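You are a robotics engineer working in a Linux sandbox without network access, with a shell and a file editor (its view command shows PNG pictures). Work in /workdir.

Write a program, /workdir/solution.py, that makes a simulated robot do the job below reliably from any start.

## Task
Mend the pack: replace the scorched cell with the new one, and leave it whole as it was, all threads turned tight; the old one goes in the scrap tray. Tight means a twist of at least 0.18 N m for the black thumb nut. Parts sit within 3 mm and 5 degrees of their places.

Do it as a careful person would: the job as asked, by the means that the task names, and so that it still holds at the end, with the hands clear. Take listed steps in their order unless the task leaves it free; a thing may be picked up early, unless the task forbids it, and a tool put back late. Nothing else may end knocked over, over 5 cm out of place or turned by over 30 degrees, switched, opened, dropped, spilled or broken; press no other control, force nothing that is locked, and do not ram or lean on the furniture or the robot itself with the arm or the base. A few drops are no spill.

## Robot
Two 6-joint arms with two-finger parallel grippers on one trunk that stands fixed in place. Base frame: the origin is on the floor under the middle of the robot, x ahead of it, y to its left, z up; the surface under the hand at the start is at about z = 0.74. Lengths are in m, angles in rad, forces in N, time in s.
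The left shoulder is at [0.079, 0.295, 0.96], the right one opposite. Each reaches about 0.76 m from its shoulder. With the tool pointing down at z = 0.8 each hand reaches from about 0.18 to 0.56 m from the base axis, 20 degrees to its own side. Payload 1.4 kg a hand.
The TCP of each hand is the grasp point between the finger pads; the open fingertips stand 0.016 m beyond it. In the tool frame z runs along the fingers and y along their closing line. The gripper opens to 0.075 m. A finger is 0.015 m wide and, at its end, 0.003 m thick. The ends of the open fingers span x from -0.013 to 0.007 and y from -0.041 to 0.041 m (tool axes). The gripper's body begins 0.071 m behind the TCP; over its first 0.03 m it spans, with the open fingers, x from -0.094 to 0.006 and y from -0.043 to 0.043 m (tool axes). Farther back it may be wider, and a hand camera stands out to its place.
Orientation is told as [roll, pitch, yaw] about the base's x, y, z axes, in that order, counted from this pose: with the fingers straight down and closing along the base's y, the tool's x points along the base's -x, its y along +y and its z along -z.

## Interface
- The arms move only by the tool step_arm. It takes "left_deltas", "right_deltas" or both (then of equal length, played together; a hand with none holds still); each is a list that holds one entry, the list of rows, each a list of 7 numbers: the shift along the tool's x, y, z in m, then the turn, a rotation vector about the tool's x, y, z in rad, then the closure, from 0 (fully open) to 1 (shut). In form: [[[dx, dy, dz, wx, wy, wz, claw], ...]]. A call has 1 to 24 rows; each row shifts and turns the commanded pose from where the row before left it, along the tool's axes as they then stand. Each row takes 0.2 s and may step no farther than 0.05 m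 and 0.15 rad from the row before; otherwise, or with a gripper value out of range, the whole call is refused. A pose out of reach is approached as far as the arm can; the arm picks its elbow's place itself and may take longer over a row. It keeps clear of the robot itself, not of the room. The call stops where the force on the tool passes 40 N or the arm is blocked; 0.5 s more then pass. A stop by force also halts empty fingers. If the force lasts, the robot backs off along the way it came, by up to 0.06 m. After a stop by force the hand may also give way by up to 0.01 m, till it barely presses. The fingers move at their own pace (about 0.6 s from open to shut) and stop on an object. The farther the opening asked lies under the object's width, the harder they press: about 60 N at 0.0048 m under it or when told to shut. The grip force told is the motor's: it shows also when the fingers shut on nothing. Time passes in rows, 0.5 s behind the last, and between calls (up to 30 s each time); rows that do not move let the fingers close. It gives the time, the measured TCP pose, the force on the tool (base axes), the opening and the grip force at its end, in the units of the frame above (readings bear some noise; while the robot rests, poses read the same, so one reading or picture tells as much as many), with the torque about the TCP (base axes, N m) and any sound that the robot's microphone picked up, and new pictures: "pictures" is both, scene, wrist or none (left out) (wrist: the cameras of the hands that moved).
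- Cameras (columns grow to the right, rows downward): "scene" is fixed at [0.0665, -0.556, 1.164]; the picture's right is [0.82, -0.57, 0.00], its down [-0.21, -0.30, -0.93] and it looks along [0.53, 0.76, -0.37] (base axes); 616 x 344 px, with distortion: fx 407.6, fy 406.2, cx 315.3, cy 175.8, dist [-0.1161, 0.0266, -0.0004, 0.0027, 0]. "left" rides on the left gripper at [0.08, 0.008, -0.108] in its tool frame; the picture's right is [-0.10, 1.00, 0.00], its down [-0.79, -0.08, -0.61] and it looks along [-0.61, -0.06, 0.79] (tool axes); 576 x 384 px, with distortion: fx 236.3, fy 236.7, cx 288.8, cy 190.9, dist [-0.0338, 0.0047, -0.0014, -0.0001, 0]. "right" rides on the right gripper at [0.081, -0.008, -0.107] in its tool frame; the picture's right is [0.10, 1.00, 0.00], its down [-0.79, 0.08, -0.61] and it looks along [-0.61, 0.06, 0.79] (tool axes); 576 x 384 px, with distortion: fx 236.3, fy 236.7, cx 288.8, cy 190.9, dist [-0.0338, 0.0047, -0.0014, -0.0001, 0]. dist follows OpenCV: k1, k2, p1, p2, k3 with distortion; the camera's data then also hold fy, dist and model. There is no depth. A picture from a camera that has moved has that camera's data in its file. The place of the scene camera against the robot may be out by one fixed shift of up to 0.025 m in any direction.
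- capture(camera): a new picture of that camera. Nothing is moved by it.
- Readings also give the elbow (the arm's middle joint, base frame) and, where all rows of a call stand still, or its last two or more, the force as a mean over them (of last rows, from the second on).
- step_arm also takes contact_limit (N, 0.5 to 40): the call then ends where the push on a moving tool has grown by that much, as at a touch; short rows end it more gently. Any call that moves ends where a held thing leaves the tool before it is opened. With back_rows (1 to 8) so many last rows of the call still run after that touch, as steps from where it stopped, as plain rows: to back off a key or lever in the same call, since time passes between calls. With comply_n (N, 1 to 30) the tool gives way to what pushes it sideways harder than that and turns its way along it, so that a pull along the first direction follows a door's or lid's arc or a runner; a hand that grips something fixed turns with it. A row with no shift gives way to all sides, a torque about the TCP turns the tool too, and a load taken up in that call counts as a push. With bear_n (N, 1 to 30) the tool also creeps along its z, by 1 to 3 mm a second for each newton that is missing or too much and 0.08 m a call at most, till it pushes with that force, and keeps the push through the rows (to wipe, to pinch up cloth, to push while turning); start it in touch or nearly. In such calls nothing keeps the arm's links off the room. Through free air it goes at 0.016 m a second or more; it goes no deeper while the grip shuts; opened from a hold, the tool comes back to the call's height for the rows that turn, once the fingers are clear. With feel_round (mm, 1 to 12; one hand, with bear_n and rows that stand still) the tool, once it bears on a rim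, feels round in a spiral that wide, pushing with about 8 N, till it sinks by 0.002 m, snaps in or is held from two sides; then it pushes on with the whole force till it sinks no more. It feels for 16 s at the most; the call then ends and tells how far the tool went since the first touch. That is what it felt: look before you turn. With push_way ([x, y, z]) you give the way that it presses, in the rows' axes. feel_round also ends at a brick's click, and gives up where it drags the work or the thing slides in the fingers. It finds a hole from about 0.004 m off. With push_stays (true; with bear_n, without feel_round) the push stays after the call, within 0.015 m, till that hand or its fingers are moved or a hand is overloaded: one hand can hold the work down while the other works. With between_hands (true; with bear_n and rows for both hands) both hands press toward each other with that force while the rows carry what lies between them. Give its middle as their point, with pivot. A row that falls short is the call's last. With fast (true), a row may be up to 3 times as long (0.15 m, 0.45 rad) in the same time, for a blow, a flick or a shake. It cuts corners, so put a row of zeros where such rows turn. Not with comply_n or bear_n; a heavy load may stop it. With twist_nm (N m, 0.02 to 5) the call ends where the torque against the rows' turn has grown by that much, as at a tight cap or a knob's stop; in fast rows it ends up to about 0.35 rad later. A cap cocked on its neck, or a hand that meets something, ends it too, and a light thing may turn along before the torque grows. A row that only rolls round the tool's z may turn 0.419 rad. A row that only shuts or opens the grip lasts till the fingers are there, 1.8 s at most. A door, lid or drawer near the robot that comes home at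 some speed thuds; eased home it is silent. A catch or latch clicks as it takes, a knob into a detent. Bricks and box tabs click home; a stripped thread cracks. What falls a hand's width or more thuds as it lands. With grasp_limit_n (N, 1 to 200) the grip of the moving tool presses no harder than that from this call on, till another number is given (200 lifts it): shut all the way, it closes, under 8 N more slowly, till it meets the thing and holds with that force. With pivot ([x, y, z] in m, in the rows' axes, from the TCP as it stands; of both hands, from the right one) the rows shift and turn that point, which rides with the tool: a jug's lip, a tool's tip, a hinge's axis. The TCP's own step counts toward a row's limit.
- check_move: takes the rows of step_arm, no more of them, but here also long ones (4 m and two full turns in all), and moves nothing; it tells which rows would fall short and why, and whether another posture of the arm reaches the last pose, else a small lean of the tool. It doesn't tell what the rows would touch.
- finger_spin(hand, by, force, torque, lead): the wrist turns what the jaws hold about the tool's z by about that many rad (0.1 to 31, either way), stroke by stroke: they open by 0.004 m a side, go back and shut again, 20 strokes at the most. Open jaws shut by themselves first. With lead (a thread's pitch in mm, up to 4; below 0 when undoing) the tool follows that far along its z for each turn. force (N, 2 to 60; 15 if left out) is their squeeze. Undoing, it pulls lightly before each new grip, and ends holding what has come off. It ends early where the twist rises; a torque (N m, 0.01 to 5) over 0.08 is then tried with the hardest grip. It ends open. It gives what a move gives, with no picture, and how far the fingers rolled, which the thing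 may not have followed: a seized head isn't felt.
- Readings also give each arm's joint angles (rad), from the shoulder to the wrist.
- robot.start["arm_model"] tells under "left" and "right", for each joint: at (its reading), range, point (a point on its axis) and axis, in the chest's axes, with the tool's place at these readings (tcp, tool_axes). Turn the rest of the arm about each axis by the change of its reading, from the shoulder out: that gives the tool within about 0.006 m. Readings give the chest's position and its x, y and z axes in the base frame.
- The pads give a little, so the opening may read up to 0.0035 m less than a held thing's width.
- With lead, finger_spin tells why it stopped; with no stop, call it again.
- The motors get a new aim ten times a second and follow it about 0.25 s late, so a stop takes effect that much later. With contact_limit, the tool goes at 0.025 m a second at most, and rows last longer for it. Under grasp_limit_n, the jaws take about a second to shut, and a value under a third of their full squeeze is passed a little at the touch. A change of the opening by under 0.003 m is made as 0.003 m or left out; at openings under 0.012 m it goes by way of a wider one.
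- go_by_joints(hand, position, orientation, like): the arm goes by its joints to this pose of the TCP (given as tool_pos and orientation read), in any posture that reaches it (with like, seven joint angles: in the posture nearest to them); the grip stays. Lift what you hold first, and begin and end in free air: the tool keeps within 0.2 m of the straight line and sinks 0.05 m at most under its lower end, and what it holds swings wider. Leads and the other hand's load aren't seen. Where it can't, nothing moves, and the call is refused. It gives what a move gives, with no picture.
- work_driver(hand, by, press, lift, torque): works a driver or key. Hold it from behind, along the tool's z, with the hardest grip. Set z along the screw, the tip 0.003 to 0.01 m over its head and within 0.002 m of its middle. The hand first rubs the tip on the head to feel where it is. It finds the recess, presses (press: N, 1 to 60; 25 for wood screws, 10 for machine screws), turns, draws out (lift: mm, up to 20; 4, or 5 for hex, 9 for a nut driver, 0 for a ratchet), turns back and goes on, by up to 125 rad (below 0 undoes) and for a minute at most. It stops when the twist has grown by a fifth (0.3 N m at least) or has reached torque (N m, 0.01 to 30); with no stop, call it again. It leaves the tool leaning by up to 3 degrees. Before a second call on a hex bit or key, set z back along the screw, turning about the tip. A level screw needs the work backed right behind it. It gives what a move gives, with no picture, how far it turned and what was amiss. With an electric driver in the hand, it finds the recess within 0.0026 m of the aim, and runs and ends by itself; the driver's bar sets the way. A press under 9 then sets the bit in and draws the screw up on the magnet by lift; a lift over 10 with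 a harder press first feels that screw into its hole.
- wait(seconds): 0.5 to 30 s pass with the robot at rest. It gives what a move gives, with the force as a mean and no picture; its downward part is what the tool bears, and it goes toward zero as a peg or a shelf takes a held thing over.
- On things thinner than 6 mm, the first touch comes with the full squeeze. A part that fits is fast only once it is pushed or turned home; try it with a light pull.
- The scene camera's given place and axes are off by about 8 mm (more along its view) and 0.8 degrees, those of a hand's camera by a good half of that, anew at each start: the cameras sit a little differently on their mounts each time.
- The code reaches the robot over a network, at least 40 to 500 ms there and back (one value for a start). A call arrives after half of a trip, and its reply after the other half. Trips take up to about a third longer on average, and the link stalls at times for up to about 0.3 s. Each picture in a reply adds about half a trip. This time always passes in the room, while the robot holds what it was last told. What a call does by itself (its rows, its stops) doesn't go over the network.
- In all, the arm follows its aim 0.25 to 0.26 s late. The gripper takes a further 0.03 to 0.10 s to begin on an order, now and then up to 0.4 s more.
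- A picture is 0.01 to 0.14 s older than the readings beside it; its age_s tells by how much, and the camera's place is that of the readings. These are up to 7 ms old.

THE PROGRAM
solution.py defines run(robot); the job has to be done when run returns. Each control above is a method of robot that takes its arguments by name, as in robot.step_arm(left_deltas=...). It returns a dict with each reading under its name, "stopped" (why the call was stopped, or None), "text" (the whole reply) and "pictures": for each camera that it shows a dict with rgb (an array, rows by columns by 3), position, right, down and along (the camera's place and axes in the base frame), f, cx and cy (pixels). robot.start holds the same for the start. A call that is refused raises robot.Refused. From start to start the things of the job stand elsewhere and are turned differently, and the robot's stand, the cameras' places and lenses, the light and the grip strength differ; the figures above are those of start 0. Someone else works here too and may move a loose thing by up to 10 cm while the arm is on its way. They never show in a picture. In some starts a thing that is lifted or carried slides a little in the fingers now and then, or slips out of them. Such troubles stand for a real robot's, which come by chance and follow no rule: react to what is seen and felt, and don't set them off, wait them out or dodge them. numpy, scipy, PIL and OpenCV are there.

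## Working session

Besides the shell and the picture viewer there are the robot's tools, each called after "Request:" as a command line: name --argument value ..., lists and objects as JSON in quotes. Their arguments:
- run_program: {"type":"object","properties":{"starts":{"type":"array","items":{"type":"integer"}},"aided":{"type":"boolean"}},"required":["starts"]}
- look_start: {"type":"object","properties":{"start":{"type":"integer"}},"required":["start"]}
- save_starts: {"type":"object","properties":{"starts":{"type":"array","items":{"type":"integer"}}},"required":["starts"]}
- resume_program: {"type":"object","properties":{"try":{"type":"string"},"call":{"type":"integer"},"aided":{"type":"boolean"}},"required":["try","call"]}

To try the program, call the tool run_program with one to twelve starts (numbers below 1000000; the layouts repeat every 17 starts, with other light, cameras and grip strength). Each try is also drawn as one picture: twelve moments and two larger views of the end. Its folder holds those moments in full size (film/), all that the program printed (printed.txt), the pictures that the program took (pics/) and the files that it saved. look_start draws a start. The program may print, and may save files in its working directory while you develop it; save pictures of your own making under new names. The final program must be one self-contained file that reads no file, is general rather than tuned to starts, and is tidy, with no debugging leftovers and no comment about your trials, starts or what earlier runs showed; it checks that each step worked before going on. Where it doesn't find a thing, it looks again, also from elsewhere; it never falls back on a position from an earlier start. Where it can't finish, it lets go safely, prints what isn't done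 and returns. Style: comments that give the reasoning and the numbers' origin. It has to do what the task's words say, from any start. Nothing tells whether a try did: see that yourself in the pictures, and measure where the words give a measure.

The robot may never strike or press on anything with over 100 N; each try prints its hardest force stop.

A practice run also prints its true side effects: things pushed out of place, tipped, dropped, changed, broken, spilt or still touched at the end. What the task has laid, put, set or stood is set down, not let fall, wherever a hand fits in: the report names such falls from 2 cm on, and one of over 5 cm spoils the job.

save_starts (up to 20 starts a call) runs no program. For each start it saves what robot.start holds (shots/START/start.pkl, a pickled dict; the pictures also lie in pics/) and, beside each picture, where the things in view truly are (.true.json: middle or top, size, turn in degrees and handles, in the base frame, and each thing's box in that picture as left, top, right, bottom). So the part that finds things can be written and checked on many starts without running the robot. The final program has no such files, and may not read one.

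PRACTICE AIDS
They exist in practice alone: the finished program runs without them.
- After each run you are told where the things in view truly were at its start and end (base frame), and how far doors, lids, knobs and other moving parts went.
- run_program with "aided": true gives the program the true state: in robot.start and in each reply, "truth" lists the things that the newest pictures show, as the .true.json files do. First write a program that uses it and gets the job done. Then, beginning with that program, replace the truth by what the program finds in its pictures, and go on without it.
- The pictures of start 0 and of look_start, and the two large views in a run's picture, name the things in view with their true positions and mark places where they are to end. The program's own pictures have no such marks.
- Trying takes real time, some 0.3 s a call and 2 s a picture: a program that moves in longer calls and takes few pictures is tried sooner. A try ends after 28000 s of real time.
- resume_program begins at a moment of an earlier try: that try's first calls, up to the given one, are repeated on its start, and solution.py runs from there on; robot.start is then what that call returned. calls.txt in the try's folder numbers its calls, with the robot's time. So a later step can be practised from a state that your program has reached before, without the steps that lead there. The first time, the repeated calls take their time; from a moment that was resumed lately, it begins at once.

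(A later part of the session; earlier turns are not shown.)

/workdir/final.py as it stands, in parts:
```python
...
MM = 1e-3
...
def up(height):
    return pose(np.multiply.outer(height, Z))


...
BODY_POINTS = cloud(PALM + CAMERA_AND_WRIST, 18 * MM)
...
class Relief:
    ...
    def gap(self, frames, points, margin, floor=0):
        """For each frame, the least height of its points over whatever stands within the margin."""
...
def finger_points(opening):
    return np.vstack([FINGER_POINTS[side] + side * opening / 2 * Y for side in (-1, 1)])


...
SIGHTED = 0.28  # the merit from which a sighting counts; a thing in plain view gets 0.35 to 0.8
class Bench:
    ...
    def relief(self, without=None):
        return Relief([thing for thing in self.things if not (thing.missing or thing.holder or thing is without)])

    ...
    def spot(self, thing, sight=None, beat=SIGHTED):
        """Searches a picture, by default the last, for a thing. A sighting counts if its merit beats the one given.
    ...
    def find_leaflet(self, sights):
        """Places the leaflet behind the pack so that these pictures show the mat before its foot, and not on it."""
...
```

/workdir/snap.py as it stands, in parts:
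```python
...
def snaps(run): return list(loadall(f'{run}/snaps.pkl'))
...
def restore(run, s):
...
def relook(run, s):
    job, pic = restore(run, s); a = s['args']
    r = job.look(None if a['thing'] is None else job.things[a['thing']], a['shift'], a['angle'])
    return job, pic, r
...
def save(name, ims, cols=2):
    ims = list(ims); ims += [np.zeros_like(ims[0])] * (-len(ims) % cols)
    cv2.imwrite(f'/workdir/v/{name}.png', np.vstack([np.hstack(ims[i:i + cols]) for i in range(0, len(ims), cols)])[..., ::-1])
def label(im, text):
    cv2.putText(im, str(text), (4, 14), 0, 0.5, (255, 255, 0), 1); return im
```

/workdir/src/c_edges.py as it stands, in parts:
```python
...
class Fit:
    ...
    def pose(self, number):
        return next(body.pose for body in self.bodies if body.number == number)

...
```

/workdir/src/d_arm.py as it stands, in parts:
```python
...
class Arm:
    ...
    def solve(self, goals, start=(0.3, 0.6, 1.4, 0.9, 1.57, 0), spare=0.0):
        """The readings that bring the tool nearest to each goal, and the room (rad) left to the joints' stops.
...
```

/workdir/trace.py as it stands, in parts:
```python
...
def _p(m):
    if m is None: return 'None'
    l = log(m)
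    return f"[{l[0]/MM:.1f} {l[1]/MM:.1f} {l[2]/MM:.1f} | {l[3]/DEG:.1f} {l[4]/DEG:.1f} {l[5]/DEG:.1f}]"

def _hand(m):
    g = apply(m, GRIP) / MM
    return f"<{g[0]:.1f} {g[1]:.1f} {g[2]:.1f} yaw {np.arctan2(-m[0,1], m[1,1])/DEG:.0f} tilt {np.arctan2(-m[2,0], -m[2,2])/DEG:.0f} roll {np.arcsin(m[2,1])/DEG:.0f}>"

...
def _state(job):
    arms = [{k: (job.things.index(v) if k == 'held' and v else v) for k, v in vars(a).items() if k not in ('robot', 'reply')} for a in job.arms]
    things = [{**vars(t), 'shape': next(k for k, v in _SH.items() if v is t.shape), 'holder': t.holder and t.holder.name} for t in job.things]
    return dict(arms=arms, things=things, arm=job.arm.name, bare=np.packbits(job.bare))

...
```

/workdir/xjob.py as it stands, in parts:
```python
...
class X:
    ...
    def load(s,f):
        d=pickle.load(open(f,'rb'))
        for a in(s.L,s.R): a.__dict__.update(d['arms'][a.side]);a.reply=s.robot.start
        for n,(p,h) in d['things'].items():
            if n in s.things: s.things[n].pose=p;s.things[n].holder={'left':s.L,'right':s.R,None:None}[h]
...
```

```bash
cd /workdir; cat src/b_model.py; cat trace.py; cat lg.sh
```

```text
# ---------------------------------------------------------------- shapes
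# Sizes are in mm, measured in pictures of the parts; colours are as they look beside the bench's mat.
# The bench frame has its origin on the mat under the pack's middle, y along the pack to the robot's left,
# x away from the pack's labelled front, and z up.

BLUE, BLACK, STEEL, GREY, WHITE = (75, 112, 148), (45, 47, 47), (150, 148, 146), (195, 195, 192), (215, 210, 200)
YELLOW, GREEN, RED, BROWN = (215, 190, 30), (42, 118, 78), (135, 32, 33), (50, 33, 22)
BRASS, COPPER, ORANGE, TIN = (130, 100, 45), (135, 82, 50), (165, 85, 44), (145, 140, 132)
UNKNOWN = (-1, -1, -1)
STUDS, SOCKETS = (87, -87), (-60, -30, 0, 30, 60)  # along y
CELL_SEAT, STRIP_SEAT, COVER_SEAT, NUT_SEAT = 12 * MM, 77 * MM, 71 * MM, 96 * MM  # heights of their undersides
OPEN = 75 * MM


class Solid:
    """A convex solid, from its corners in mm. Only a traced one is looked for; the others just hide things."""

    def __init__(self, corners, colour, traced=True):
        hull = ConvexHull(np.array(corners, float))
        planes, face = np.unique(hull.equations.round(6), axis=0, return_inverse=True)
        pairs = [(a, k, b) for a, row in enumerate(hull.neighbors) for k, b in enumerate(row) if face[a] < face[b]]
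        self.corners = hull.points[hull.vertices] * MM
        self.planes = planes * [1, 1, 1, MM]
        self.edges = np.array([hull.points[np.delete(hull.simplices[a], k)] for a, k, _ in pairs]) * MM
        self.sides = np.array([(face[a], face[b]) for a, _, b in pairs])
        self.triangles, self.normals = hull.points[hull.simplices] * MM, hull.equations[:, :3]
        self.colour, self.traced = colour, traced

    def moved(self, frame):
        return Solid(apply(frame, self.corners) / MM, self.colour, self.traced)

    def entry(self, starts, ways):
        """How far along each ray it is met: 0 from inside, and infinity where the ray misses."""
        height, slope = starts @ self.planes[:, :3].T + self.planes[:, 3], ways @ self.planes[:, :3].T
        reach = -height / np.where(slope == 0, 1e-12, slope)
        enter = np.where(slope < 0, reach, 0).max(-1, initial=0)
        return np.where(enter < np.where(slope >= 0, reach, np.inf).min(-1), enter, np.inf)

    def surface(self, spacing):
        """Rows of point, normal and colour, all over the solid."""
        rows = []
        for corners, normal in zip(self.triangles, self.normals):
            count = int(norm(corners - np.roll(corners, 1, axis=0), axis=1).max() / spacing) + 1
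            a, b = np.tril_indices(count + 1)
            points = np.c_[count - a, b, a - b] @ corners / count
            rows.append(np.c_[points, np.tile(np.r_[normal, self.colour], (len(points), 1))])
        return np.vstack(rows)


def box(xs, ys, zs, colour, traced=True):
    return Solid([(x, y, z) for x in xs for y in ys for z in zs], colour, traced)


def circle(radius, count=32):
    return radius * np.array([(np.cos(a), np.sin(a)) for a in np.arange(count) * TURN / count])


def prism(outline, zs, colour, traced=True):
    return Solid([(x, y, z) for x, y in outline for z in zs], colour, traced)


def rod(radius, zs, colour, y=0, traced=True):
    return prism(circle(radius) + (0, y), zs, colour, traced)


def walls(outer, inner, zs, colour):
    """A ring of walls between two outlines."""
    return [prism([outer[k - 1], outer[k], inner[k - 1], inner[k]], zs, colour) for k in range(len(outer))]


def octagon(x, y, corner):
    half = [(x, y - corner), (x - corner, y), (corner - x, y), (-x, y - corner)]
    return half + [(-a, -b) for a, b in half]


def thin_out(points, spacing):
    """Indices of the first of these points in each cube of this size."""
    return np.unique(np.floor(points / spacing), axis=0, return_index=True)[1]


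def cloud(solids, spacing):
    """The solids' corners, and points on their faces about this far apart."""
    faces = np.vstack([solid.surface(spacing)[:, :3] for solid in solids])
    return np.vstack([solid.corners for solid in solids] + [faces[thin_out(faces, spacing)]])


class Shape:
    """A rigid body made of solids.

    rests: the angles from upright, in degrees, at which it stays put. A round one is the same all round its z.
    """

    def __init__(self, solids, rests=(0,), is_round=False):
        self.solids, self.is_round, self.leans = solids, is_round, np.array(rests) * DEG
        self.points = cloud(solids, 2.5 * MM)
        corners = np.vstack([solid.corners for solid in solids])
        corners = corners[ConvexHull(corners).vertices]
        self.corners = corners[thin_out(corners, 7 * MM)]
        low, high = self.points.min(0), self.points.max(0)
        self.middle, self.size = (low + high) / 2, (high - low).max()
        self.rests = [self.laid(turn(lean, X) @ pose(-self.middle), 0) for lean in self.leans]
        # Marks are points of the surface that look out into the open. By their colours the body is known in a picture.
        marks = np.vstack([solid.surface(self.size / 50) for solid in solids])
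        marks = marks[np.random.default_rng(0).permutation(len(marks))]
        for solid in solids:
            starts, ways = marks[:, :3] + 0.05 * MM * marks[:, 3:6], marks[:, 3:6]
            marks = marks[solid.entry(starts, ways) == np.inf]
        self.marks = marks[np.sort(thin_out(marks[:, :3], self.size / 40))]
        self.colours = np.unique(self.marks[:, 6:], axis=0)
        self.spins = turn(np.arange(0, 360 if is_round else 1, 15) * DEG)
        self.flips = turn(np.array([0, np.pi] if is_round else [0]), X, self.middle)  # its outline hardly tells these apart

    def laid(self, place, floor):
        """The nearest pose in which it is at rest on a floor of this height."""
        lean = np.arccos(np.clip(place[2, 2], -1, 1))
        rest = self.leans[np.abs(self.leans - lean).argmin()]
        place = turn(rest - lean, unit(np.cross(Z, place[:3, 2])), apply(place, self.middle)) @ place
        return up(floor - apply(place, self.points)[:, 2].min()) @ place


class Part(Shape):
    """A shape that is handled, by jaws that close along its x.

    grip: the height at which they take it; width: how wide it is there; force: their squeeze in N.
    entry: how far over its seat it first meets the pack; draw: how far it has to be raised to be clear of it.
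    """

    def __init__(self, solids, grip, width, force, entry, draw, is_round=False):
        super().__init__(solids, (0, 90, 180) if is_round else (0,), is_round)
        self.grip, self.width, self.force, self.entry, self.draw = grip * MM, width * MM, force, entry * MM, draw * MM
        self.opening = min(self.width + 20 * MM, OPEN)
        self.sparse = cloud(solids, 12 * MM)
        self.keys = np.outer([0] if is_round else STUDS, Y) * MM  # the points that have to meet socket or studs
        # A short part fits between the fingers any way up. Over a long one, camera or palm would touch it.
        yaws, tilts = ([90], np.arange(-180, 180, 5)) if is_round else ([-90, 90], np.arange(10, 41, 5))
        self.grasps = np.vstack([tool_pose(self.grip * Z, yaw * DEG, tilts * DEG) for yaw in yaws])


def finger(side, colour, margin=0.0):
    """One finger in the tool frame with the jaws shut, from its sections: z, far edge, outer and inner face."""
    sections = ((16, -5.3, 2.8, -0.2), (-11, -29, 7.6, 0.5), (-30, -51, 15.5, 3), (-49, -84, 23.2, 1), (-62, -92, 23.2, 1))
    return [Solid([(x, side * y, z + margin) for z, far, outer, inner in pair
                   for x, y in ((7 + margin, inner - margin), (7 + margin, outer + margin),
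                                (far, inner - margin), (far, inner + 2 + margin))], colour)
            for pair in zip(sections, sections[1:])]


def cell(sleeve, band, ring):
    """A cell, plus end up. Its sleeve is in two pieces so that the rim of its socket is traced too."""
    solids = [rod(13, (0, 29.2), sleeve), rod(13, (29.2, 63.3), sleeve), band,
              rod(11, (63.3, 64), ring), rod(5.4, (64, 65), STEEL)]
    return Part(solids, grip=50, width=26, force=30, entry=29.2, draw=68, is_round=True)


FINGERS = {side: finger(side, (52, 52, 52)) for side in (-1, 1)}
FINGER_MASKS = {side: finger(side, UNKNOWN, 0.8) for side in (-1, 1)}
PALM = [box((-94, 12), (-62, 62), (-100, -61), UNKNOWN)]
CAMERA_AND_WRIST = [box((66, 94), (-22, 22), (-122, -94), UNKNOWN), box((0, 66), (-12, 12), (-128, -105), UNKNOWN),
                    box((-90, 3), (-45, 45), (-200, -100), UNKNOWN)]
FINGER_POINTS = {side: cloud(FINGERS[side], 9 * MM) for side in (-1, 1)}
BODY_POINTS = cloud(PALM + CAMERA_AND_WRIST, 18 * MM)

MAT = [box((-2000, 2000), (-2000, 2000), (-10, 0), BLUE, False)]
FIXTURE = Shape([box((-47, 47), (-127.2, 127.2), (0, 7.6), STEEL), box((-45.2, -34), (-35, 35), (7.6, 8.3), YELLOW)]
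                + [box((a * x0, a * x1), (b * y0, b * 106), (7.6, 19), BLACK)
                   for x0, x1, y0 in ((22.5, 30, 85), (9, 22.5, 98.5)) for a in (-1, 1) for b in (-1, 1)])
BASE = Shape([box((-22, 22), (-98, 98), (7.6, 41.2), BLACK), box((-22.1, -22), (20, 70), (29.2, 38.8), GREY),
              box((-22.1, -22), (-63.3, -27), (29.8, 38.4), (150, 50, 55), False)]
             + [rod(6, (41.2, 77), BLACK, y) for y in STUDS] + [rod(3, (77, 104), (118, 120, 116), y) for y in STUDS])
GOOD_CELL = cell(GREEN, rod(13.1, (55.8, 58.6), (160, 180, 170), traced=False), (172, 52, 46))
SCORCHED_CELL = cell(BROWN, rod(13.1, (43, 56), (28, 22, 20), traced=False), (42, 38, 35))
STRIP = Part([box((-10.9, 10.9), (-95.2, 95.2), (0, 1.4), COPPER),
              Solid([(a * x, b * y, z) for a in (-1, 1) for b in (-1, 1)
                     for x, y, z in ((8.2, 15.8, 1.4), (8.2, 15.8, 12.3), (6.3, 13.8, 14.3))], ORANGE)]
             + [rod(radius, (1.4, top), colour, y) for y in (-60, -30, 30, 60) for radius, top, colour in ((5, 1.5, TIN), (3, 1.6, COPPER))],
             grip=14, width=17, force=20, entry=27.5, draw=32)
COVER = Part([box((-23.9, 23.9), (-102, 102), (0, 25), GREY),
              prism(((-12.3, -45.2), (-12.3, -19.2), (12.6, -32.2)), (25, 25.1), BLACK, False),
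              prism(((-10, -42), (-10, -22.4), (8.8, -32.2)), (25, 25.2), YELLOW)],
             grip=13, width=48, force=25, entry=27.5, draw=37)
NUT = Part([rod(8, (0, 5.2), BRASS, traced=False), rod(14.1, (5.2, 15.9), BLACK), rod(3.2, (15.9, 15.95), (5, 5, 5))],
           grip=13.5, width=28, force=40, entry=2.5, draw=10, is_round=True)
TRAY = Shape([prism(octagon(54.5, 74.5, 5), (0, 4), RED), box((-54.6, -54.5), (-46, 46), (8, 28), STEEL, False)]
             + walls(octagon(54.5, 74.5, 5), octagon(52, 72, 4), (4, 35), RED))
HOLDER = Shape([box((-34, 34), (-34, 34), (0, 6), (72, 80, 82))] + walls(circle(17, 12), circle(14, 12), (6, 24), BLACK))
LEAFLET = Shape([Solid([(x + back, y, z) for x, z in ((0, 0), (152, 264)) for y in (-213, 213) for back in (0, 3)], WHITE)])


# ======================================================= DEV ONLY
import pickle as _pk, time as _tm, traceback as _tb, sys as _sys, os as _os
_T = dict(job=None, depth=0, n=0, calls=0, out=None, tape=None, snaps=None, clock=0.0)
np.set_printoptions(precision=1, suppress=True, linewidth=200)
_SH = {k: v for k, v in globals().items() if isinstance(v, Shape)}

def _note(*a):
    if _T['out'] is None:
        _T['out'] = open('note.txt', 'w')
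    print(f"{_T['clock']:6.1f} c{_T['calls']:<4d}" + ' ' * _T['depth'], *a, file=_T['out'], flush=True)

def _p(m):
    if m is None: return 'None'
    l = log(m)
    return f"[{l[0]/MM:.1f} {l[1]/MM:.1f} {l[2]/MM:.1f} | {l[3]/DEG:.1f} {l[4]/DEG:.1f} {l[5]/DEG:.1f}]"

def _hand(m):
    g = apply(m, GRIP) / MM
    return f"<{g[0]:.1f} {g[1]:.1f} {g[2]:.1f} yaw {np.arctan2(-m[0,1], m[1,1])/DEG:.0f} tilt {np.arctan2(-m[2,0], -m[2,2])/DEG:.0f} roll {np.arcsin(m[2,1])/DEG:.0f}>"

def _s(v):
    if isinstance(v, Thing): return v.name
    if isinstance(v, Arm): return v.name
    if isinstance(v, Goals): return f"Goals({len(v.places)})"
    if isinstance(v, Strokes): return f"Strokes({v.arm.name} tilt {v.tilt/DEG:.0f} {v.low/DEG:.0f}..{v.high/DEG:.0f})"
    if isinstance(v, np.ndarray):
        if v.shape == (4, 4): return _hand(v) if v[2, 2] < -0.3 and abs(v[2, 1]) < 0.5 else _p(v)
        return f"array{v.shape}"
    if isinstance(v, (float, np.floating)): return f"{v:.4f}"
    if callable(v): return getattr(v, '__name__', 'fn')
    return str(v)[:60]

def _wrap(cls, name):
    inner = getattr(cls, name)
    def outer(self, *a, **k):
        _note(f"{name}({', '.join(map(_s, a))})")
        _T['depth'] += 1
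        t = _tm.process_time()
        try:
            r = inner(self, *a, **k)
        except Exception as e:
            _T['depth'] -= 1
            _note(f"!! {name}: {type(e).__name__} {e}")
            raise
        _T['depth'] -= 1
        t = _tm.process_time() - t
        if r is not None or t > 2: _note(f"-> {_s(r)}" + (f"  cpu {t:.1f}" if t > 2 else ''))
        return r
    setattr(cls, name, outer)

def _pack(d):
    return {**d, 'rgb': cv2.imencode('.png', d['rgb'], [cv2.IMWRITE_PNG_COMPRESSION, 1])[1]}

def _state(job):
    arms = [{k: (job.things.index(v) if k == 'held' and v else v) for k, v in vars(a).items() if k not in ('robot', 'reply')} for a in job.arms]
    things = [{**vars(t), 'shape': next(k for k, v in _SH.items() if v is t.shape), 'holder': t.holder and t.holder.name} for t in job.things]
    return dict(arms=arms, things=things, arm=job.arm.name, bare=np.packbits(job.bare))

class _Rec:
    def __init__(self, robot):
        self.robot, self.start, self.Refused = robot, robot.start, robot.Refused
        _T['tape'] = open('tape.pkl', 'wb'); _T['snaps'] = open('snaps.pkl', 'wb')
        _pk.dump(robot.start, _T['tape'])
    def __getattr__(self, name):
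        def call(**k):
            r = getattr(self.robot, name)(**k)
            _T['calls'] += 1; _T['clock'] = r['clock']
            _pk.dump((name, k, {**r, 'pictures': {c: _pack(d) for c, d in r.get('pictures', {}).items()}}), _T['tape']); _T['tape'].flush()
            if r['stopped']: _note('STOP', r['stopped'])
            extra = [l for l in r['text'].split('\n') if 'sound' in l.lower() or 'heard' in l.lower() or 'short' in l.lower()]
            if extra: _note('TEXT', extra)
            return r
        return call

_picture = Arm.picture
def _snap(self):
    p = _picture(self)
    f, chain = _sys._getframe(1), []
    loc = f.f_locals
    args = dict(thing=loc['thing'] and _T['job'].things.index(loc['thing']), shift=loc['shift'], angle=loc['angle']) if f.f_code.co_name == 'look' else {}
    while f and len(chain) < 8:
        if f.f_code.co_name not in ('outer', '<genexpr>'): chain.append(f.f_code.co_name)
        f = f.f_back
    _T['n'] += 1
    if _T['snaps']:
        _pk.dump(dict(n=_T['n'], call=_T['calls'], chain=chain, args=args, state=_state(_T['job']), picture=_pack(p.data), truth=self.reply.get('truth')), _T['snaps']); _T['snaps'].flush()
    return p
Arm.picture = _snap

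_fit = Fit.__init__
def _fitted(self, *a):
    _fit(self, *a)
    if not _T.get('quiet'):
        _note('  fit', ' '.join(f"{int(f)}/{int(d)}" for f, d in zip(self.found, self.due)), 'view', self.shift[:3] / MM, self.shift[3:6] / DEG)
Fit.__init__ = _fitted

_look = Bench.look
def _looked(self, thing=None, *a):
    r = _look(self, thing, *a)
    arm = self.arm
    s = f"look#{_T['n']} {arm.name} {_hand(arm.tool)}"
    if thing: s += f" {thing.name} {r} {_p(thing.pose)}"
    if arm.held: s += f" HELD {_p(arm.tool @ arm.held.pose)} slid {_p(inv(arm.held.taken) @ arm.held.pose)}"
    _note(s)
    return r
Bench.look = _looked

_spot = Bench.spot
def _spotted(self, thing, *a):
    t = _tm.process_time()
    _T['quiet'] = True
    r = _spot(self, thing, *a)
    _T['quiet'] = False
    _note(f"spot {thing.name} {r:.2f} {'' if thing.missing else _p(thing.pose)} cpu {_tm.process_time() - t:.1f}")
    return r
Bench.spot = _spotted

_play = Arm.play
def _played(self, rows, **k):
    try:
        return _play(self, rows, **k)
    finally:
        if 'pictures' not in k:
            _note(f"   . {self.name[0]} {len(rows)} {_hand(self.tool)} lag {(self.read - self.aim)[:3, 3] / MM} w {self.width / MM:.1f} F {np.array(self.reply[self.name + '_force'])} Tz {self.reply[self.name + '_torque'][2]}")
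Arm.play = _played

for _c, _names in ((Arm, 'find_fingers'), (Bench, 'find find_pack survey use'), (Handler, 'fetch detours best_goal pick lower let_go set_down shed insert'),
                   (Job, 'plan_strokes nut_height unscrew lift_off start_nut screw_on is_tight find_scorched scrap put_back recover persist retire')):
    for _n in _names.split():
        if hasattr(_c, _n): _wrap(_c, _n)

_init = Job.__init__
def _made(self, robot):
    _T['job'] = self
    _init(self, robot)
Job.__init__ = _made

_run = run
def run(robot):
    try:
        _run(_Rec(robot))
    except BaseException:
        _note(_tb.format_exc())
        print(_tb.format_exc()[-600:])
    _note('cpu total', _tm.process_time())
#!/bin/sh
# lg.sh RUN FROM_REGEX [N] [grep -v regex]
awk -v p="$2" '$0~p{f=1} f' runs/$1*/note.txt | grep -v "${4:-spot }" | sed 's/  */ /g; s/\[ /[/g' | cut -c1-190 | head -${3:-100}
```

```bash
cd /workdir; ls runs | tail -12; ./lg.sh 023_start22 'persist.stand' 40 'best_goal\|-> \[\| fit \| \. '; grep spot runs/023_start22*/note.txt | grep -v '0.28' | head -20; ls runs/023_start22*; cat see.py snap.py
```

```text
019_start95
020_start18
021_start18
022_start19
022_start21
022_start35
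023_start22
023_start24
023_start25
023_start27
023_start31
023_start33
 51.3 c28 persist(stand the new cell up, put_aside, new cell)
 51.3 c28 fetch(new cell, Goals(20))
 51.3 c28 detours(new cell, array(2, 72))
 51.3 c28 -> (array([[-inf, -inf, -inf, -inf, -inf, -inf, -inf, -inf, -in
 51.3 c28 !! fetch: Mishap no grasp brings the new cell to its place
 82.0 c29 fetch(new cell, Goals(20))
 82.0 c29 detours(new cell, array(2, 72))
 82.0 c29 -> (array([[-inf, -inf, -inf, -inf, -inf, -inf, -inf, -inf, -in cpu 2.1
 82.0 c29 !! fetch: Mishap no grasp brings the new cell to its place
 87.9 c30 fetch(new cell, Goals(20))
 87.9 c30 detours(new cell, array(2, 72))
 87.9 c30 -> (array([[-inf, -inf, -inf, -inf, -inf, -inf, -inf, -inf, -in cpu 2.1
 87.9 c30 !! fetch: Mishap no grasp brings the new cell to its place
 94.1 c31 fetch(new cell, Goals(20))
 94.1 c31 detours(new cell, array(2, 72))
 94.1 c31 -> (array([[-inf, -inf, -inf, -inf, -inf, -inf, -inf, -inf, -in cpu 2.3
 94.1 c31 !! fetch: Mishap no grasp brings the new cell to its place
 100.9 c32 fetch(new cell, Goals(20))
 100.9 c32 detours(new cell, array(2, 72))
 100.9 c32 -> (array([[-inf, -inf, -inf, -inf, -inf, -inf, -inf, -inf, -in cpu 2.1
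 100.9 c32 !! fetch: Mishap no grasp brings the new cell to its place
 107.2 c33 fetch(new cell, Goals(20))
 107.2 c33 detours(new cell, array(2, 72))
 107.2 c33 -> (array([[-inf, -inf, -inf, -inf, -inf, -inf, -inf, -inf, -in cpu 2.1
 107.2 c33 !! fetch: Mishap no grasp brings the new cell to its place
 113.7 c34 fetch(new cell, Goals(20))
 113.7 c34 detours(new cell, array(2, 72))
 113.7 c34 -> (array([[-inf, -inf, -inf, -inf, -inf, -inf, -inf, -inf, -in cpu 2.0
 113.7 c34 !! fetch: Mishap no grasp brings the new cell to its place
 120.2 c35 fetch(new cell, Goals(20))
 120.2 c35 detours(new cell, array(2, 72))
 120.2 c35 -> (array([[-inf, -inf, -inf, -inf, -inf, -inf, -inf, -inf, -in cpu 2.3
 120.2 c35 !! fetch: Mishap no grasp brings the new cell to its place
 126.8 c36 !! persist: Unfinished it went wrong eight times
 126.8 c36 retire()
 131.6 c38 cpu total 104.573945052
  51.3 c28     spot cell holder 0.60 [3.0 243.7 -0.5 | -0.0 0.4 -89.8] cpu 1.2
  51.3 c28     spot cell holder 0.60 [3.0 243.7 -0.5 | -0.0 0.4 -89.8] cpu 1.3
  51.3 c28     spot cell holder 0.60 [3.0 243.7 -0.5 | -0.0 0.4 -89.8] cpu 2.6
  51.3 c28     spot cell holder 0.70 [2.0 242.7 -0.6 | 0.2 0.2 90.5] cpu 1.3
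  51.3 c28     spot cell holder 0.70 [2.0 242.7 -0.6 | 0.2 0.2 90.5] cpu 1.5
  51.3 c28     spot cell holder 0.70 [2.0 242.7 -0.6 | 0.2 0.2 90.5] cpu 1.8
  51.3 c28     spot cell holder 0.70 [2.0 242.7 -0.6 | 0.2 0.2 90.5] cpu 3.0
  51.3 c28     spot cell holder 0.70 [2.0 242.7 -0.6 | 0.2 0.2 90.5] cpu 1.1
  51.3 c28     spot scrap tray 0.42 [0.3 -272.4 -0.6 | 0.4 0.3 0.0] cpu 1.2
  51.3 c28     spot scrap tray 0.46 [0.6 -273.1 -0.7 | 0.0 0.7 -0.3] cpu 1.5
  51.3 c28     spot scrap tray 0.46 [0.6 -273.1 -0.7 | 0.0 0.7 -0.3] cpu 1.8
  51.3 c28     spot scrap tray 0.46 [0.6 -273.1 -0.7 | 0.0 0.7 -0.3] cpu 0.4
  51.3 c28     spot scrap tray 0.57 [1.8 -272.5 -1.0 | 0.3 -0.1 0.1] cpu 1.3
  51.3 c28     spot scrap tray 0.57 [1.8 -272.5 -1.0 | 0.3 -0.1 0.1] cpu 0.7
  51.3 c28     spot scrap tray 0.57 [1.8 -272.5 -1.0 | 0.3 -0.1 0.1] cpu 1.2
  51.3 c28     spot scrap tray 0.57 [1.8 -272.5 -1.0 | 0.3 -0.1 0.1] cpu 1.4
  51.3 c28     spot new cell 0.71 [62.8 89.1 12.6 | 68.8 70.1 70.1] cpu 3.9
  51.3 c28     spot new cell 0.71 [62.8 89.1 12.6 | 68.8 70.1 70.1] cpu 1.8
  51.3 c28     spot new cell 0.71 [62.8 89.1 12.6 | 68.8 70.1 70.1] cpu 2.2
  51.3 c28     spot new cell 0.71 [62.8 89.1 12.6 | 68.8 70.1 70.1] cpu 3.1
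calls.txt
film
film.png
note.txt
pics
printed.txt
snaps.pkl
solution.py
tape.pkl
"""see.py RUN n n n ... [k=2] : the looks of a run with their outlines"""
from snap import *
from snap import _p,_T,_hand
run=glob.glob(f'runs/{sys.argv[1]}*')[0]; S=snaps(run); ims=[]
opt=dict(k=2,w=760,h=560,cols=3,raw=0,x=288,y=170); ns=[]
for a in sys.argv[2:]:
    if '=' in a: opt[a.split('=')[0]]=int(a.split('=')[1])
    else: ns.append(int(a))
fits=[]; f0=Bench.fit
def keep(self,*a,**k):
    fits.append(f0(self,*a,**k)); return fits[-1]
Bench.fit=keep
for n in ns:
    s=S[n-1]; del fits[:]
    if s['chain'][0]=='look': job,pic,r=relook(run,s)
    else: job,pic=restore(run,s); job.look(); r=None
    f=fits[0]; k=opt['k']
    print(n,s['chain'][:3],r,[' '.join(f'{a:.0f}/{b}' for a,b in zip(f.found,f.due)) for f in fits])
    im=draw(pic,f.view,f.bodies if not opt['raw'] else [],k)
    ims.append(label(cv2.getRectSubPix(im,(opt['w'],opt['h']),(opt['x']*k,opt['y']*k)),n))
save('a',ims,min(opt['cols'],len(ims)))
"""Loads the snapshots of a run, for trying the vision offline."""
import pickle, json, sys, os, time, glob, types, numpy as np
exec(compile(open('/workdir/final.py').read() + open('/workdir/trace.py').read(), '/workdir/solution.py', 'exec'))
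_T['out'] = open(os.devnull, 'w')
def loadall(path):
    with open(path, 'rb') as f:
        while True:
            try: yield pickle.load(f)
            except EOFError: return
def snaps(run): return list(loadall(f'{run}/snaps.pkl'))
_jobs = {}
def restore(run, s):
    if run not in _jobs:
        start = next(loadall(f'{run}/tape.pkl'))
        _jobs[run] = Job(types.SimpleNamespace(start=start))
        _jobs[run].all = list(_jobs[run].things)
    job, st = _jobs[run], s['state']
    _T['job'] = job
    job.things = [t for t in job.all if len(st['things']) == len(job.all) or t is not job.cells[1]]
    byname = {a.name: a for a in job.arms}
    for t, d in zip(job.things, st['things']):
        vars(t).update(d); t.shape = _SH[d['shape']]; t.holder = byname.get(d['holder'])
    for a, d in zip(job.arms, st['arms']):
        vars(a).update({k: (v.copy() if isinstance(v, np.ndarray) else v) for k, v in d.items()}); a.held = None if d['held'] is None else job.things[d['held']]
    job.arm = byname[st['arm']]
    job.bare = np.unpackbits(st['bare'])[:job.bare.size].reshape(job.bare.shape).astype(bool)
    if 'picture' in s:
        pic = Picture({**s['picture'], 'rgb': cv2.imdecode(s['picture']['rgb'], 1)})
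        job.arm.picture = lambda: pic
        return job, pic
    return job, None
def relook(run, s):
    job, pic = restore(run, s); a = s['args']
    r = job.look(None if a['thing'] is None else job.things[a['thing']], a['shift'], a['angle'])
    return job, pic, r
def draw(pic, view, bodies, k=2, colour=(255, 0, 255), im=None):
    if im is None: im = cv2.resize(pic.data['rgb'], None, fx=k, fy=k, interpolation=cv2.INTER_CUBIC)
    o = Outline(pic, in_camera([b._replace(number=0) if b.number is None and b.solids is not MAT and b.solids is not PALM else b for b in bodies], view), 2.5)
    if len(o.spots):
        off, sc = o.matches(2)
        for (u, v), ok in zip(pic.pixels(o.spots), (sc > 0.2) & (abs(off) < 1)):
            cv2.circle(im, (int(round((u + .5) * k - .5)), int(round((v + .5) * k - .5))), 1 if k > 1 else 0, (0, 255, 0) if ok else colour, -1)
    return im
def save(name, ims, cols=2):
    ims = list(ims); ims += [np.zeros_like(ims[0])] * (-len(ims) % cols)
    cv2.imwrite(f'/workdir/v/{name}.png', np.vstack([np.hstack(ims[i:i + cols]) for i in range(0, len(ims), cols)])[..., ::-1])
def label(im, text):
    cv2.putText(im, str(text), (4, 14), 0, 0.5, (255, 255, 0), 1); return im
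```

```bash
cd /workdir; export OMP_NUM_THREADS=1 OPENBLAS_NUM_THREADS=1; cat > t21.py <<'E'
from snap import *
from snap import _p,_T,_hand
run='runs/023_start22'; S=snaps(run)
print(len(S), [s['chain'][0] for s in S])
job,pic=restore(run,S[-1])
print('leaflet',_p(job.leaflet.pose), job.leaflet.missing, _p(job.arms[0].bench))
ims=[]
for s in S:
    if s['chain'][0]=='look':
        job,pic=restore(run,s); ims.append(label(pic.data['rgb'].copy(),s['n']))
save('a',ims[:8],3)
E
python3 t21.py; python3 -c "
import json,glob
for f in glob.glob('/workdir/shots/22/pics/*scene*.true.json'):
    d=json.load(open(f)); print(str(d)[:2500])
"
```

```text
13 ['find_pack', 'find_fingers', 'find_pack', 'look', 'look', 'look', 'look', 'find_fingers', 'find_pack', 'look', 'look', 'look', 'look']
leaflet None True [535.9 201.8 740.0 | 0.0 0.0 -1.2]
{'time_s': 0.0, 'things': [{'name': 'green cell', 'centre': [0.54, 0.26, 0.784], 'size': [0.026, 0.026, 0.065], 'yaw': -90.0, 'tilt': 0, 'foot_top_z': [0.752, 0.817]}, {'name': 'green cell', 'centre': [0.54, 0.23, 0.784], 'size': [0.026, 0.026, 0.065], 'yaw': -90.0, 'tilt': 0, 'foot_top_z': [0.752, 0.817]}, {'name': 'green cell', 'centre': [0.54, 0.2, 0.784], 'size': [0.026, 0.026, 0.065], 'yaw': -90.0, 'tilt': 0, 'foot_top_z': [0.752, 0.817]}, {'name': 'new cell', 'centre': [0.635, 0.29, 0.753], 'size': [0.026, 0.026, 0.065], 'yaw': -89.0, 'tilt': 90, 'foot_top_z': [0.737, 0.768], 'box': [211, 239, 245, 266]}, {'name': 'green cell', 'centre': [0.54, 0.14, 0.784], 'size': [0.026, 0.026, 0.065], 'yaw': -90.0, 'tilt': 0, 'foot_top_z': [0.752, 0.817]}, {'name': 'pack cover', 'centre': [0.54, 0.2, 0.824], 'size': [0.204, 0.048, 0.025], 'yaw': -90.0, 'tilt': 0, 'foot_top_z': [0.811, 0.836], 'box': [248, 177, 336, 273]}, {'name': 'black thumb nut',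 'centre': [0.54, 0.287, 0.844], 'size': [0.028, 0.028, 0.016], 'yaw': -90.0, 'tilt': 0, 'foot_top_z': [0.836, 0.852], 'box': [256, 241, 273, 259]}, {'name': 'black thumb nut', 'centre': [0.54, 0.113, 0.844], 'size': [0.028, 0.028, 0.016], 'yaw': -90.0, 'tilt': 0, 'foot_top_z': [0.836, 0.852], 'box': [314, 176, 330, 191]}, {'name': 'scorched cell', 'centre': [0.54, 0.17, 0.784], 'size': [0.026, 0.026, 0.065], 'yaw': -90.0, 'tilt': 0, 'foot_top_z': [0.752, 0.817]}, {'name': 'scrap', 'top': [0.54, -0.07, 0.744], 'size': [0.144, 0.104], 'yaw': -90.0}, {'name': 'five-cell pack base', 'centre': [0.54, 0.2, 0.797], 'size': [0.196, 0.044, 0.097], 'yaw': -90.0, 'tilt': 0, 'foot_top_z': [0.748, 0.845], 'box': [254, 203, 333, 286]}, {'name': 'scrap tray', 'centre': [0.54, -0.07, 0.757], 'size': [0.15, 0.11, 0.035], 'yaw': -90.0, 'tilt': 0, 'foot_top_z': [0.74, 0.775], 'box': [328, 132, 385, 184]}]}
```

View /workdir/v/a.png

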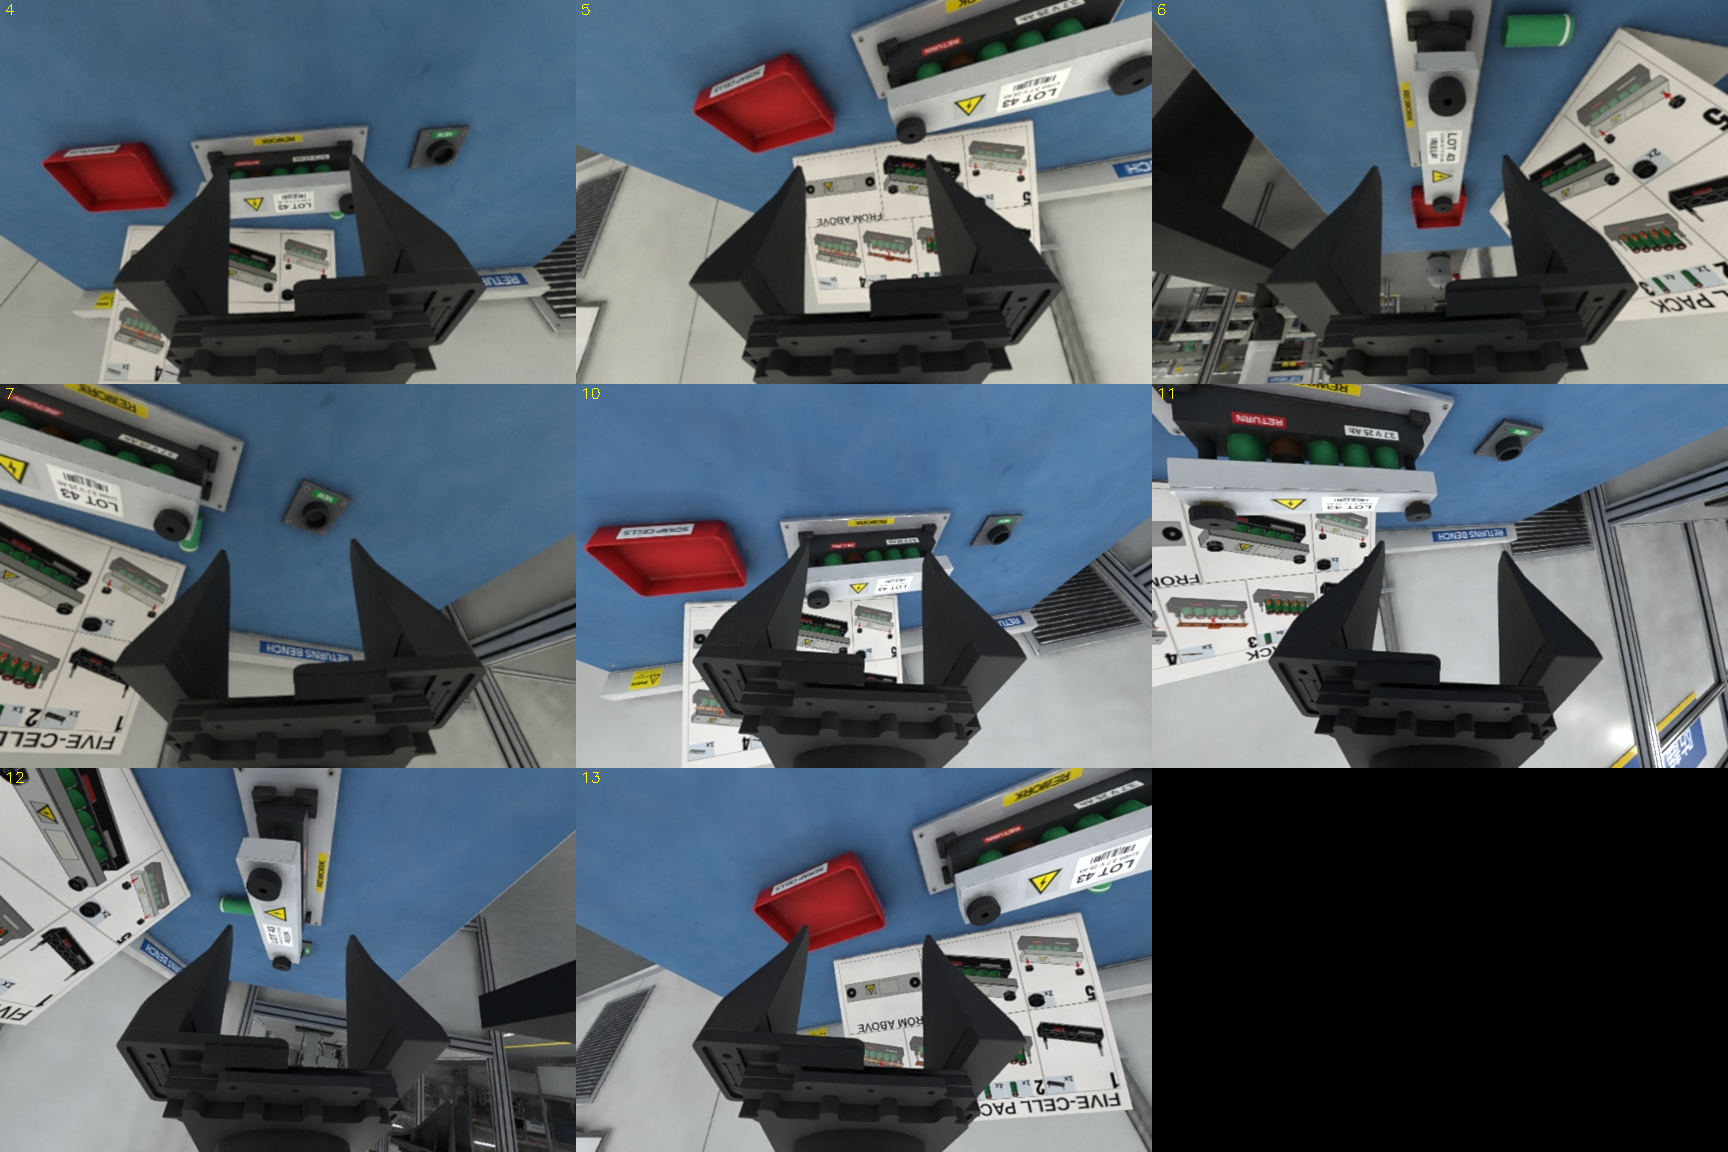

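```bash
cd /workdir; export OMP_NUM_THREADS=1 OPENBLAS_NUM_THREADS=1; cat > t21.py <<'E'
from snap import *
from snap import _p,_T,_hand
def surveyed(run):
    S=snaps(run); sights=[]
    for s in [s for s in S if s['chain'][:3]==['look','visit','survey'] or s['chain'][:2]==['look','visit'] and s['n']<20][:8]:
        job,pic,_=relook(run,s); sights.append(job.sight)
    job.find_leaflet(sights)
    for thing in (job.holder, job.tray, job.new_cell):
        merit = SIGHTED
        for sight in sights: merit = job.spot(thing, sight, merit)
    return job
if __name__=='__main__':
    job=surveyed('runs/023_start22')
    print(_p(job.leaflet.pose),_p(job.new_cell.pose))
    pickle.dump(_state(job),open('st22.pkl','wb'))
E
sed -i 's/from snap import _p,_T,_hand/from snap import _p,_T,_hand,_state/' t21.py; python3 t21.py
cat > t22.py <<'E'
from snap import *
from snap import _p,_T,_hand
job,_=restore('runs/023_start22',dict(state=pickle.load(open('st22.pkl','rb'))))
c=job.new_cell; sh=c.shape; rel=job.relief(c)
for gz in (50,32,15):
  print('grip',gz)
  hands=(c.pose@sh.spins[:,None]@up((gz-50)*MM)@sh.grasps).reshape(-1,4,4)
  ok=(hands[:,2,2]<-0.45)&(abs(hands[:,2,1])<0.1); H=hands[ok]
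  for h in H[::2]:
    print(_hand(h),'body',(rel.gap(h[None],BODY_POINTS,10*MM)/MM).round(0),'fing',(rel.gap(h[None],finger_points(sh.opening),3*MM)/MM).round(0),'room',[round(float(a.solve(h)[1]),2) for a in job.arms])
E
python3 t22.py | head -80
```

```text
Traceback (most recent call last):
  File "/workdir/t21.py", line 13, in <module>
    job=surveyed('runs/023_start22')
  File "/workdir/t21.py", line 7, in surveyed
    job.find_leaflet(sights)
    ^^^
UnboundLocalError: cannot access local variable 'job' where it is not associated with a value
Traceback (most recent call last):
  File "/workdir/t22.py", line 3, in <module>
    job,_=restore('runs/023_start22',dict(state=pickle.load(open('st22.pkl','rb'))))
                                                            ~~~~^^^^^^^^^^^^^^^^^
FileNotFoundError: [Errno 2] No such file or directory: 'st22.pkl'
```

```bash
cd /workdir; export OMP_NUM_THREADS=1 OPENBLAS_NUM_THREADS=1; sed -i "s/for s in \[s for s in S if s\['chain'\]\[:3\].*/for s in [s for s in S if s['chain'][0]=='look' and 'survey' in s['chain']][:8]:/" t21.py; python3 -c "
from snap import *
print([s['chain'] for s in snaps('runs/023_start22')][3])"; python3 t21.py;  python3 t22.py | head -80
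```

```text
['look', '_looked', 'visit', 'survey', 'persist', 'run', 'run', '<module>']
[156.0 -120.0 0.0 | 0.0 0.0 -9.0] [62.8 89.1 12.6 | 68.8 70.1 70.1]Traceback (most recent call last):
  File "/workdir/t21.py", line 15, in <module>
    pickle.dump(_state(job),open('st22.pkl','wb'))
    ~~~~~~~~~~~^^^^^^^^^^^^^^^^^^^^^^^^^^^^^^^^^^^
AttributeError: Can't get local object 'restore.<locals>.<lambda>'
Traceback (most recent call last):
  File "/workdir/t22.py", line 3, in <module>
    job,_=restore('runs/023_start22',dict(state=pickle.load(open('st22.pkl','rb'))))
                                                ~~~~~~~~~~~^^^^^^^^^^^^^^^^^^^^^^^
EOFError: Ran out of input
```

```bash
cd /workdir; export OMP_NUM_THREADS=1 OPENBLAS_NUM_THREADS=1; sed -i "s/if k not in ('robot', 'reply')/if k not in ('robot', 'reply', 'picture')/" trace.py; python3 t21.py;  python3 t22.py | head -70
```

```text
[156.0 -120.0 0.0 | 0.0 0.0 -9.0] [62.8 89.1 12.6 | 68.8 70.1 70.1]
grip 50
<112.8 90.2 12.6 yaw -179 tilt -60 roll -0> body [-141.] fing [-128.] room [-1.0, -1.0]
<112.8 90.2 12.6 yaw -179 tilt -50 roll -0> body [-120.] fing [-111.] room [-1.0, -1.0]
<112.8 90.2 12.6 yaw -179 tilt -40 roll -0> body [-99.] fing [-93.] room [-1.0, -1.0]
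<112.8 90.2 12.6 yaw -179 tilt -30 roll -0> body [-80.] fing [-75.] room [-1.0, -1.0]
<112.8 90.2 12.6 yaw -179 tilt -20 roll -0> body [-61.] fing [-59.] room [-1.0, -1.0]
<112.8 90.2 12.6 yaw -179 tilt -10 roll -0> body [-44.] fing [-40.] room [-1.0, -1.0]
<112.8 90.2 12.6 yaw -179 tilt 0 roll -0> body [-19.] fing [-24.] room [-1.0, -1.0]
<112.8 90.2 12.6 yaw -179 tilt 10 roll -0> body [3.] fing [6.] room [-1.0, -1.0]
<112.8 90.2 12.6 yaw -179 tilt 20 roll -0> body [-25.] fing [5.] room [-1.0, -1.0]
<112.8 90.2 12.6 yaw -179 tilt 30 roll -0> body [-63.] fing [4.] room [-1.0, -1.0]
<112.8 90.2 12.6 yaw -179 tilt 40 roll -0> body [-108.] fing [4.] room [-1.0, -1.0]
<112.8 90.2 12.6 yaw -179 tilt 50 roll -0> body [-144.] fing [4.] room [-1.0, -1.0]
<112.8 90.2 12.6 yaw -179 tilt 60 roll -0> body [-172.] fing [4.] room [-1.0, -1.0]
<112.8 90.2 12.6 yaw 1 tilt -55 roll 0> body [-211.] fing [-95.] room [-1.0, -1.0]
<112.8 90.2 12.6 yaw 1 tilt -45 roll 0> body [-166.] fing [-84.] room [-1.0, -1.0]
<112.8 90.2 12.6 yaw 1 tilt -35 roll 0> body [-99.] fing [-64.] room [-1.0, -1.0]
<112.8 90.2 12.6 yaw 1 tilt -25 roll 0> body [-68.] fing [-39.] room [-1.0, -1.0]
<112.8 90.2 12.6 yaw 1 tilt -15 roll 0> body [-40.] fing [-11.] room [-1.0, -1.0]
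<112.8 90.2 12.6 yaw 1 tilt -5 roll 0> body [-4.] fing [6.] room [-1.0, -1.0]
<112.8 90.2 12.6 yaw 1 tilt 5 roll 0> body [-4.] fing [6.] room [-1.0, -1.0]
<112.8 90.2 12.6 yaw 1 tilt 15 roll 0> body [-23.] fing [5.] room [-1.0, -1.0]
<112.8 90.2 12.6 yaw 1 tilt 25 roll 0> body [-44.] fing [5.] room [0.02, -1.0]
<112.8 90.2 12.6 yaw 1 tilt 35 roll 0> body [-67.] fing [4.] room [0.35, -1.0]
<112.8 90.2 12.6 yaw 1 tilt 45 roll 0> body [-78.] fing [4.] room [0.5, -1.0]
<112.8 90.2 12.6 yaw 1 tilt 55 roll 0> body [-100.] fing [4.] room [0.61, -1.0]
grip 32
<94.8 89.8 12.6 yaw -179 tilt -60 roll -0> body [-137.] fing [-128.] room [-1.0, -1.0]
<94.8 89.8 12.6 yaw -179 tilt -50 roll -0> body [-118.] fing [-111.] room [-1.0, -1.0]
<94.8 89.8 12.6 yaw -179 tilt -40 roll -0> body [-99.] fing [-93.] room [-1.0, -1.0]
<94.8 89.8 12.6 yaw -179 tilt -30 roll -0> body [-80.] fing [-75.] room [-1.0, -1.0]
<94.8 89.8 12.6 yaw -179 tilt -20 roll -0> body [-61.] fing [-62.] room [-1.0, -1.0]
<94.8 89.8 12.6 yaw -179 tilt -10 roll -0> body [-44.] fing [-49.] room [-1.0, -1.0]
<94.8 89.8 12.6 yaw -179 tilt 0 roll -0> body [-28.] fing [-30.] room [-1.0, -1.0]
<94.8 89.8 12.6 yaw -179 tilt 10 roll -0> body [-3.] fing [-10.] room [-1.0, -1.0]
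<94.8 89.8 12.6 yaw -179 tilt 20 roll -0> body [6.] fing [5.] room [-1.0, -1.0]
<94.8 89.8 12.6 yaw -179 tilt 30 roll -0> body [-34.] fing [4.] room [-1.0, -1.0]
<94.8 89.8 12.6 yaw -179 tilt 40 roll -0> body [-76.] fing [4.] room [-1.0, -1.0]
<94.8 89.8 12.6 yaw -179 tilt 50 roll -0> body [-108.] fing [4.] room [-1.0, -1.0]
<94.8 89.8 12.6 yaw -179 tilt 60 roll -0> body [-137.] fing [4.] room [-1.0, -1.0]
<94.8 89.8 12.6 yaw 1 tilt -55 roll 0> body [-194.] fing [-66.] room [-1.0, -1.0]
<94.8 89.8 12.6 yaw 1 tilt -45 roll 0> body [-135.] fing [-54.] room [-1.0, -1.0]
<94.8 89.8 12.6 yaw 1 tilt -35 roll 0> body [-70.] fing [-33.] room [-1.0, -1.0]
<94.8 89.8 12.6 yaw 1 tilt -25 roll 0> body [-37.] fing [-11.] room [-1.0, -1.0]
<94.8 89.8 12.6 yaw 1 tilt -15 roll 0> body [-5.] fing [5.] room [-1.0, -1.0]
<94.8 89.8 12.6 yaw 1 tilt -5 roll 0> body [12.] fing [6.] room [-1.0, -1.0]
<94.8 89.8 12.6 yaw 1 tilt 5 roll 0> body [-4.] fing [6.] room [-1.0, -1.0]
<94.8 89.8 12.6 yaw 1 tilt 15 roll 0> body [-23.] fing [5.] room [-1.0, -1.0]
<94.8 89.8 12.6 yaw 1 tilt 25 roll 0> body [-36.] fing [5.] room [0.21, -1.0]
<94.8 89.8 12.6 yaw 1 tilt 35 roll 0> body [-44.] fing [4.] room [0.42, -1.0]
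<94.8 89.8 12.6 yaw 1 tilt 45 roll 0> body [-62.] fing [4.] room [0.57, -1.0]
<94.8 89.8 12.6 yaw 1 tilt 55 roll 0> body [-85.] fing [4.] room [0.66, -1.0]
grip 15
<77.8 89.5 12.6 yaw -179 tilt -60 roll -0> body [-130.] fing [-127.] room [-1.0, -1.0]
<77.8 89.5 12.6 yaw -179 tilt -50 roll -0> body [-102.] fing [-111.] room [-1.0, -1.0]
<77.8 89.5 12.6 yaw -179 tilt -40 roll -0> body [-85.] fing [-93.] room [-1.0, -1.0]
<77.8 89.5 12.6 yaw -179 tilt -30 roll -0> body [-69.] fing [-76.] room [-1.0, -1.0]
<77.8 89.5 12.6 yaw -179 tilt -20 roll -0> body [-54.] fing [-67.] room [-1.0, -1.0]
<77.8 89.5 12.6 yaw -179 tilt -10 roll -0> body [-44.] fing [-57.] room [-1.0, -1.0]
<77.8 89.5 12.6 yaw -179 tilt 0 roll -0> body [-28.] fing [-43.] room [-1.0, -1.0]
<77.8 89.5 12.6 yaw -179 tilt 10 roll -0> body [-15.] fing [-28.] room [-1.0, -1.0]
<77.8 89.5 12.6 yaw -179 tilt 20 roll -0> body [9.] fing [-7.] room [-1.0, -1.0]
<77.8 89.5 12.6 yaw -179 tilt 30 roll -0> body [-4.] fing [4.] room [-1.0, -1.0]
<77.8 89.5 12.6 yaw -179 tilt 40 roll -0> body [-49.] fing [4.] room [-1.0, -1.0]
<77.8 89.5 12.6 yaw -179 tilt 50 roll -0> body [-83.] fing [4.] room [-1.0, -1.0]
<77.8 89.5 12.6 yaw -179 tilt 60 roll -0> body [-111.] fing [4.] room [-1.0, -1.0]
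<77.8 89.5 12.6 yaw 1 tilt -55 roll 0> body [-165.] fing [-36.] room [-1.0, -1.0]
<77.8 89.5 12.6 yaw 1 tilt -45 roll 0> body [-111.] fing [-24.] room [-1.0, -1.0]
<77.8 89.5 12.6 yaw 1 tilt -35 roll 0> body [-39.] fing [-3.] room [-1.0, -1.0]
<77.8 89.5 12.6 yaw 1 tilt -25 roll 0> body [-7.] fing [5.] room [-1.0, -1.0]
```

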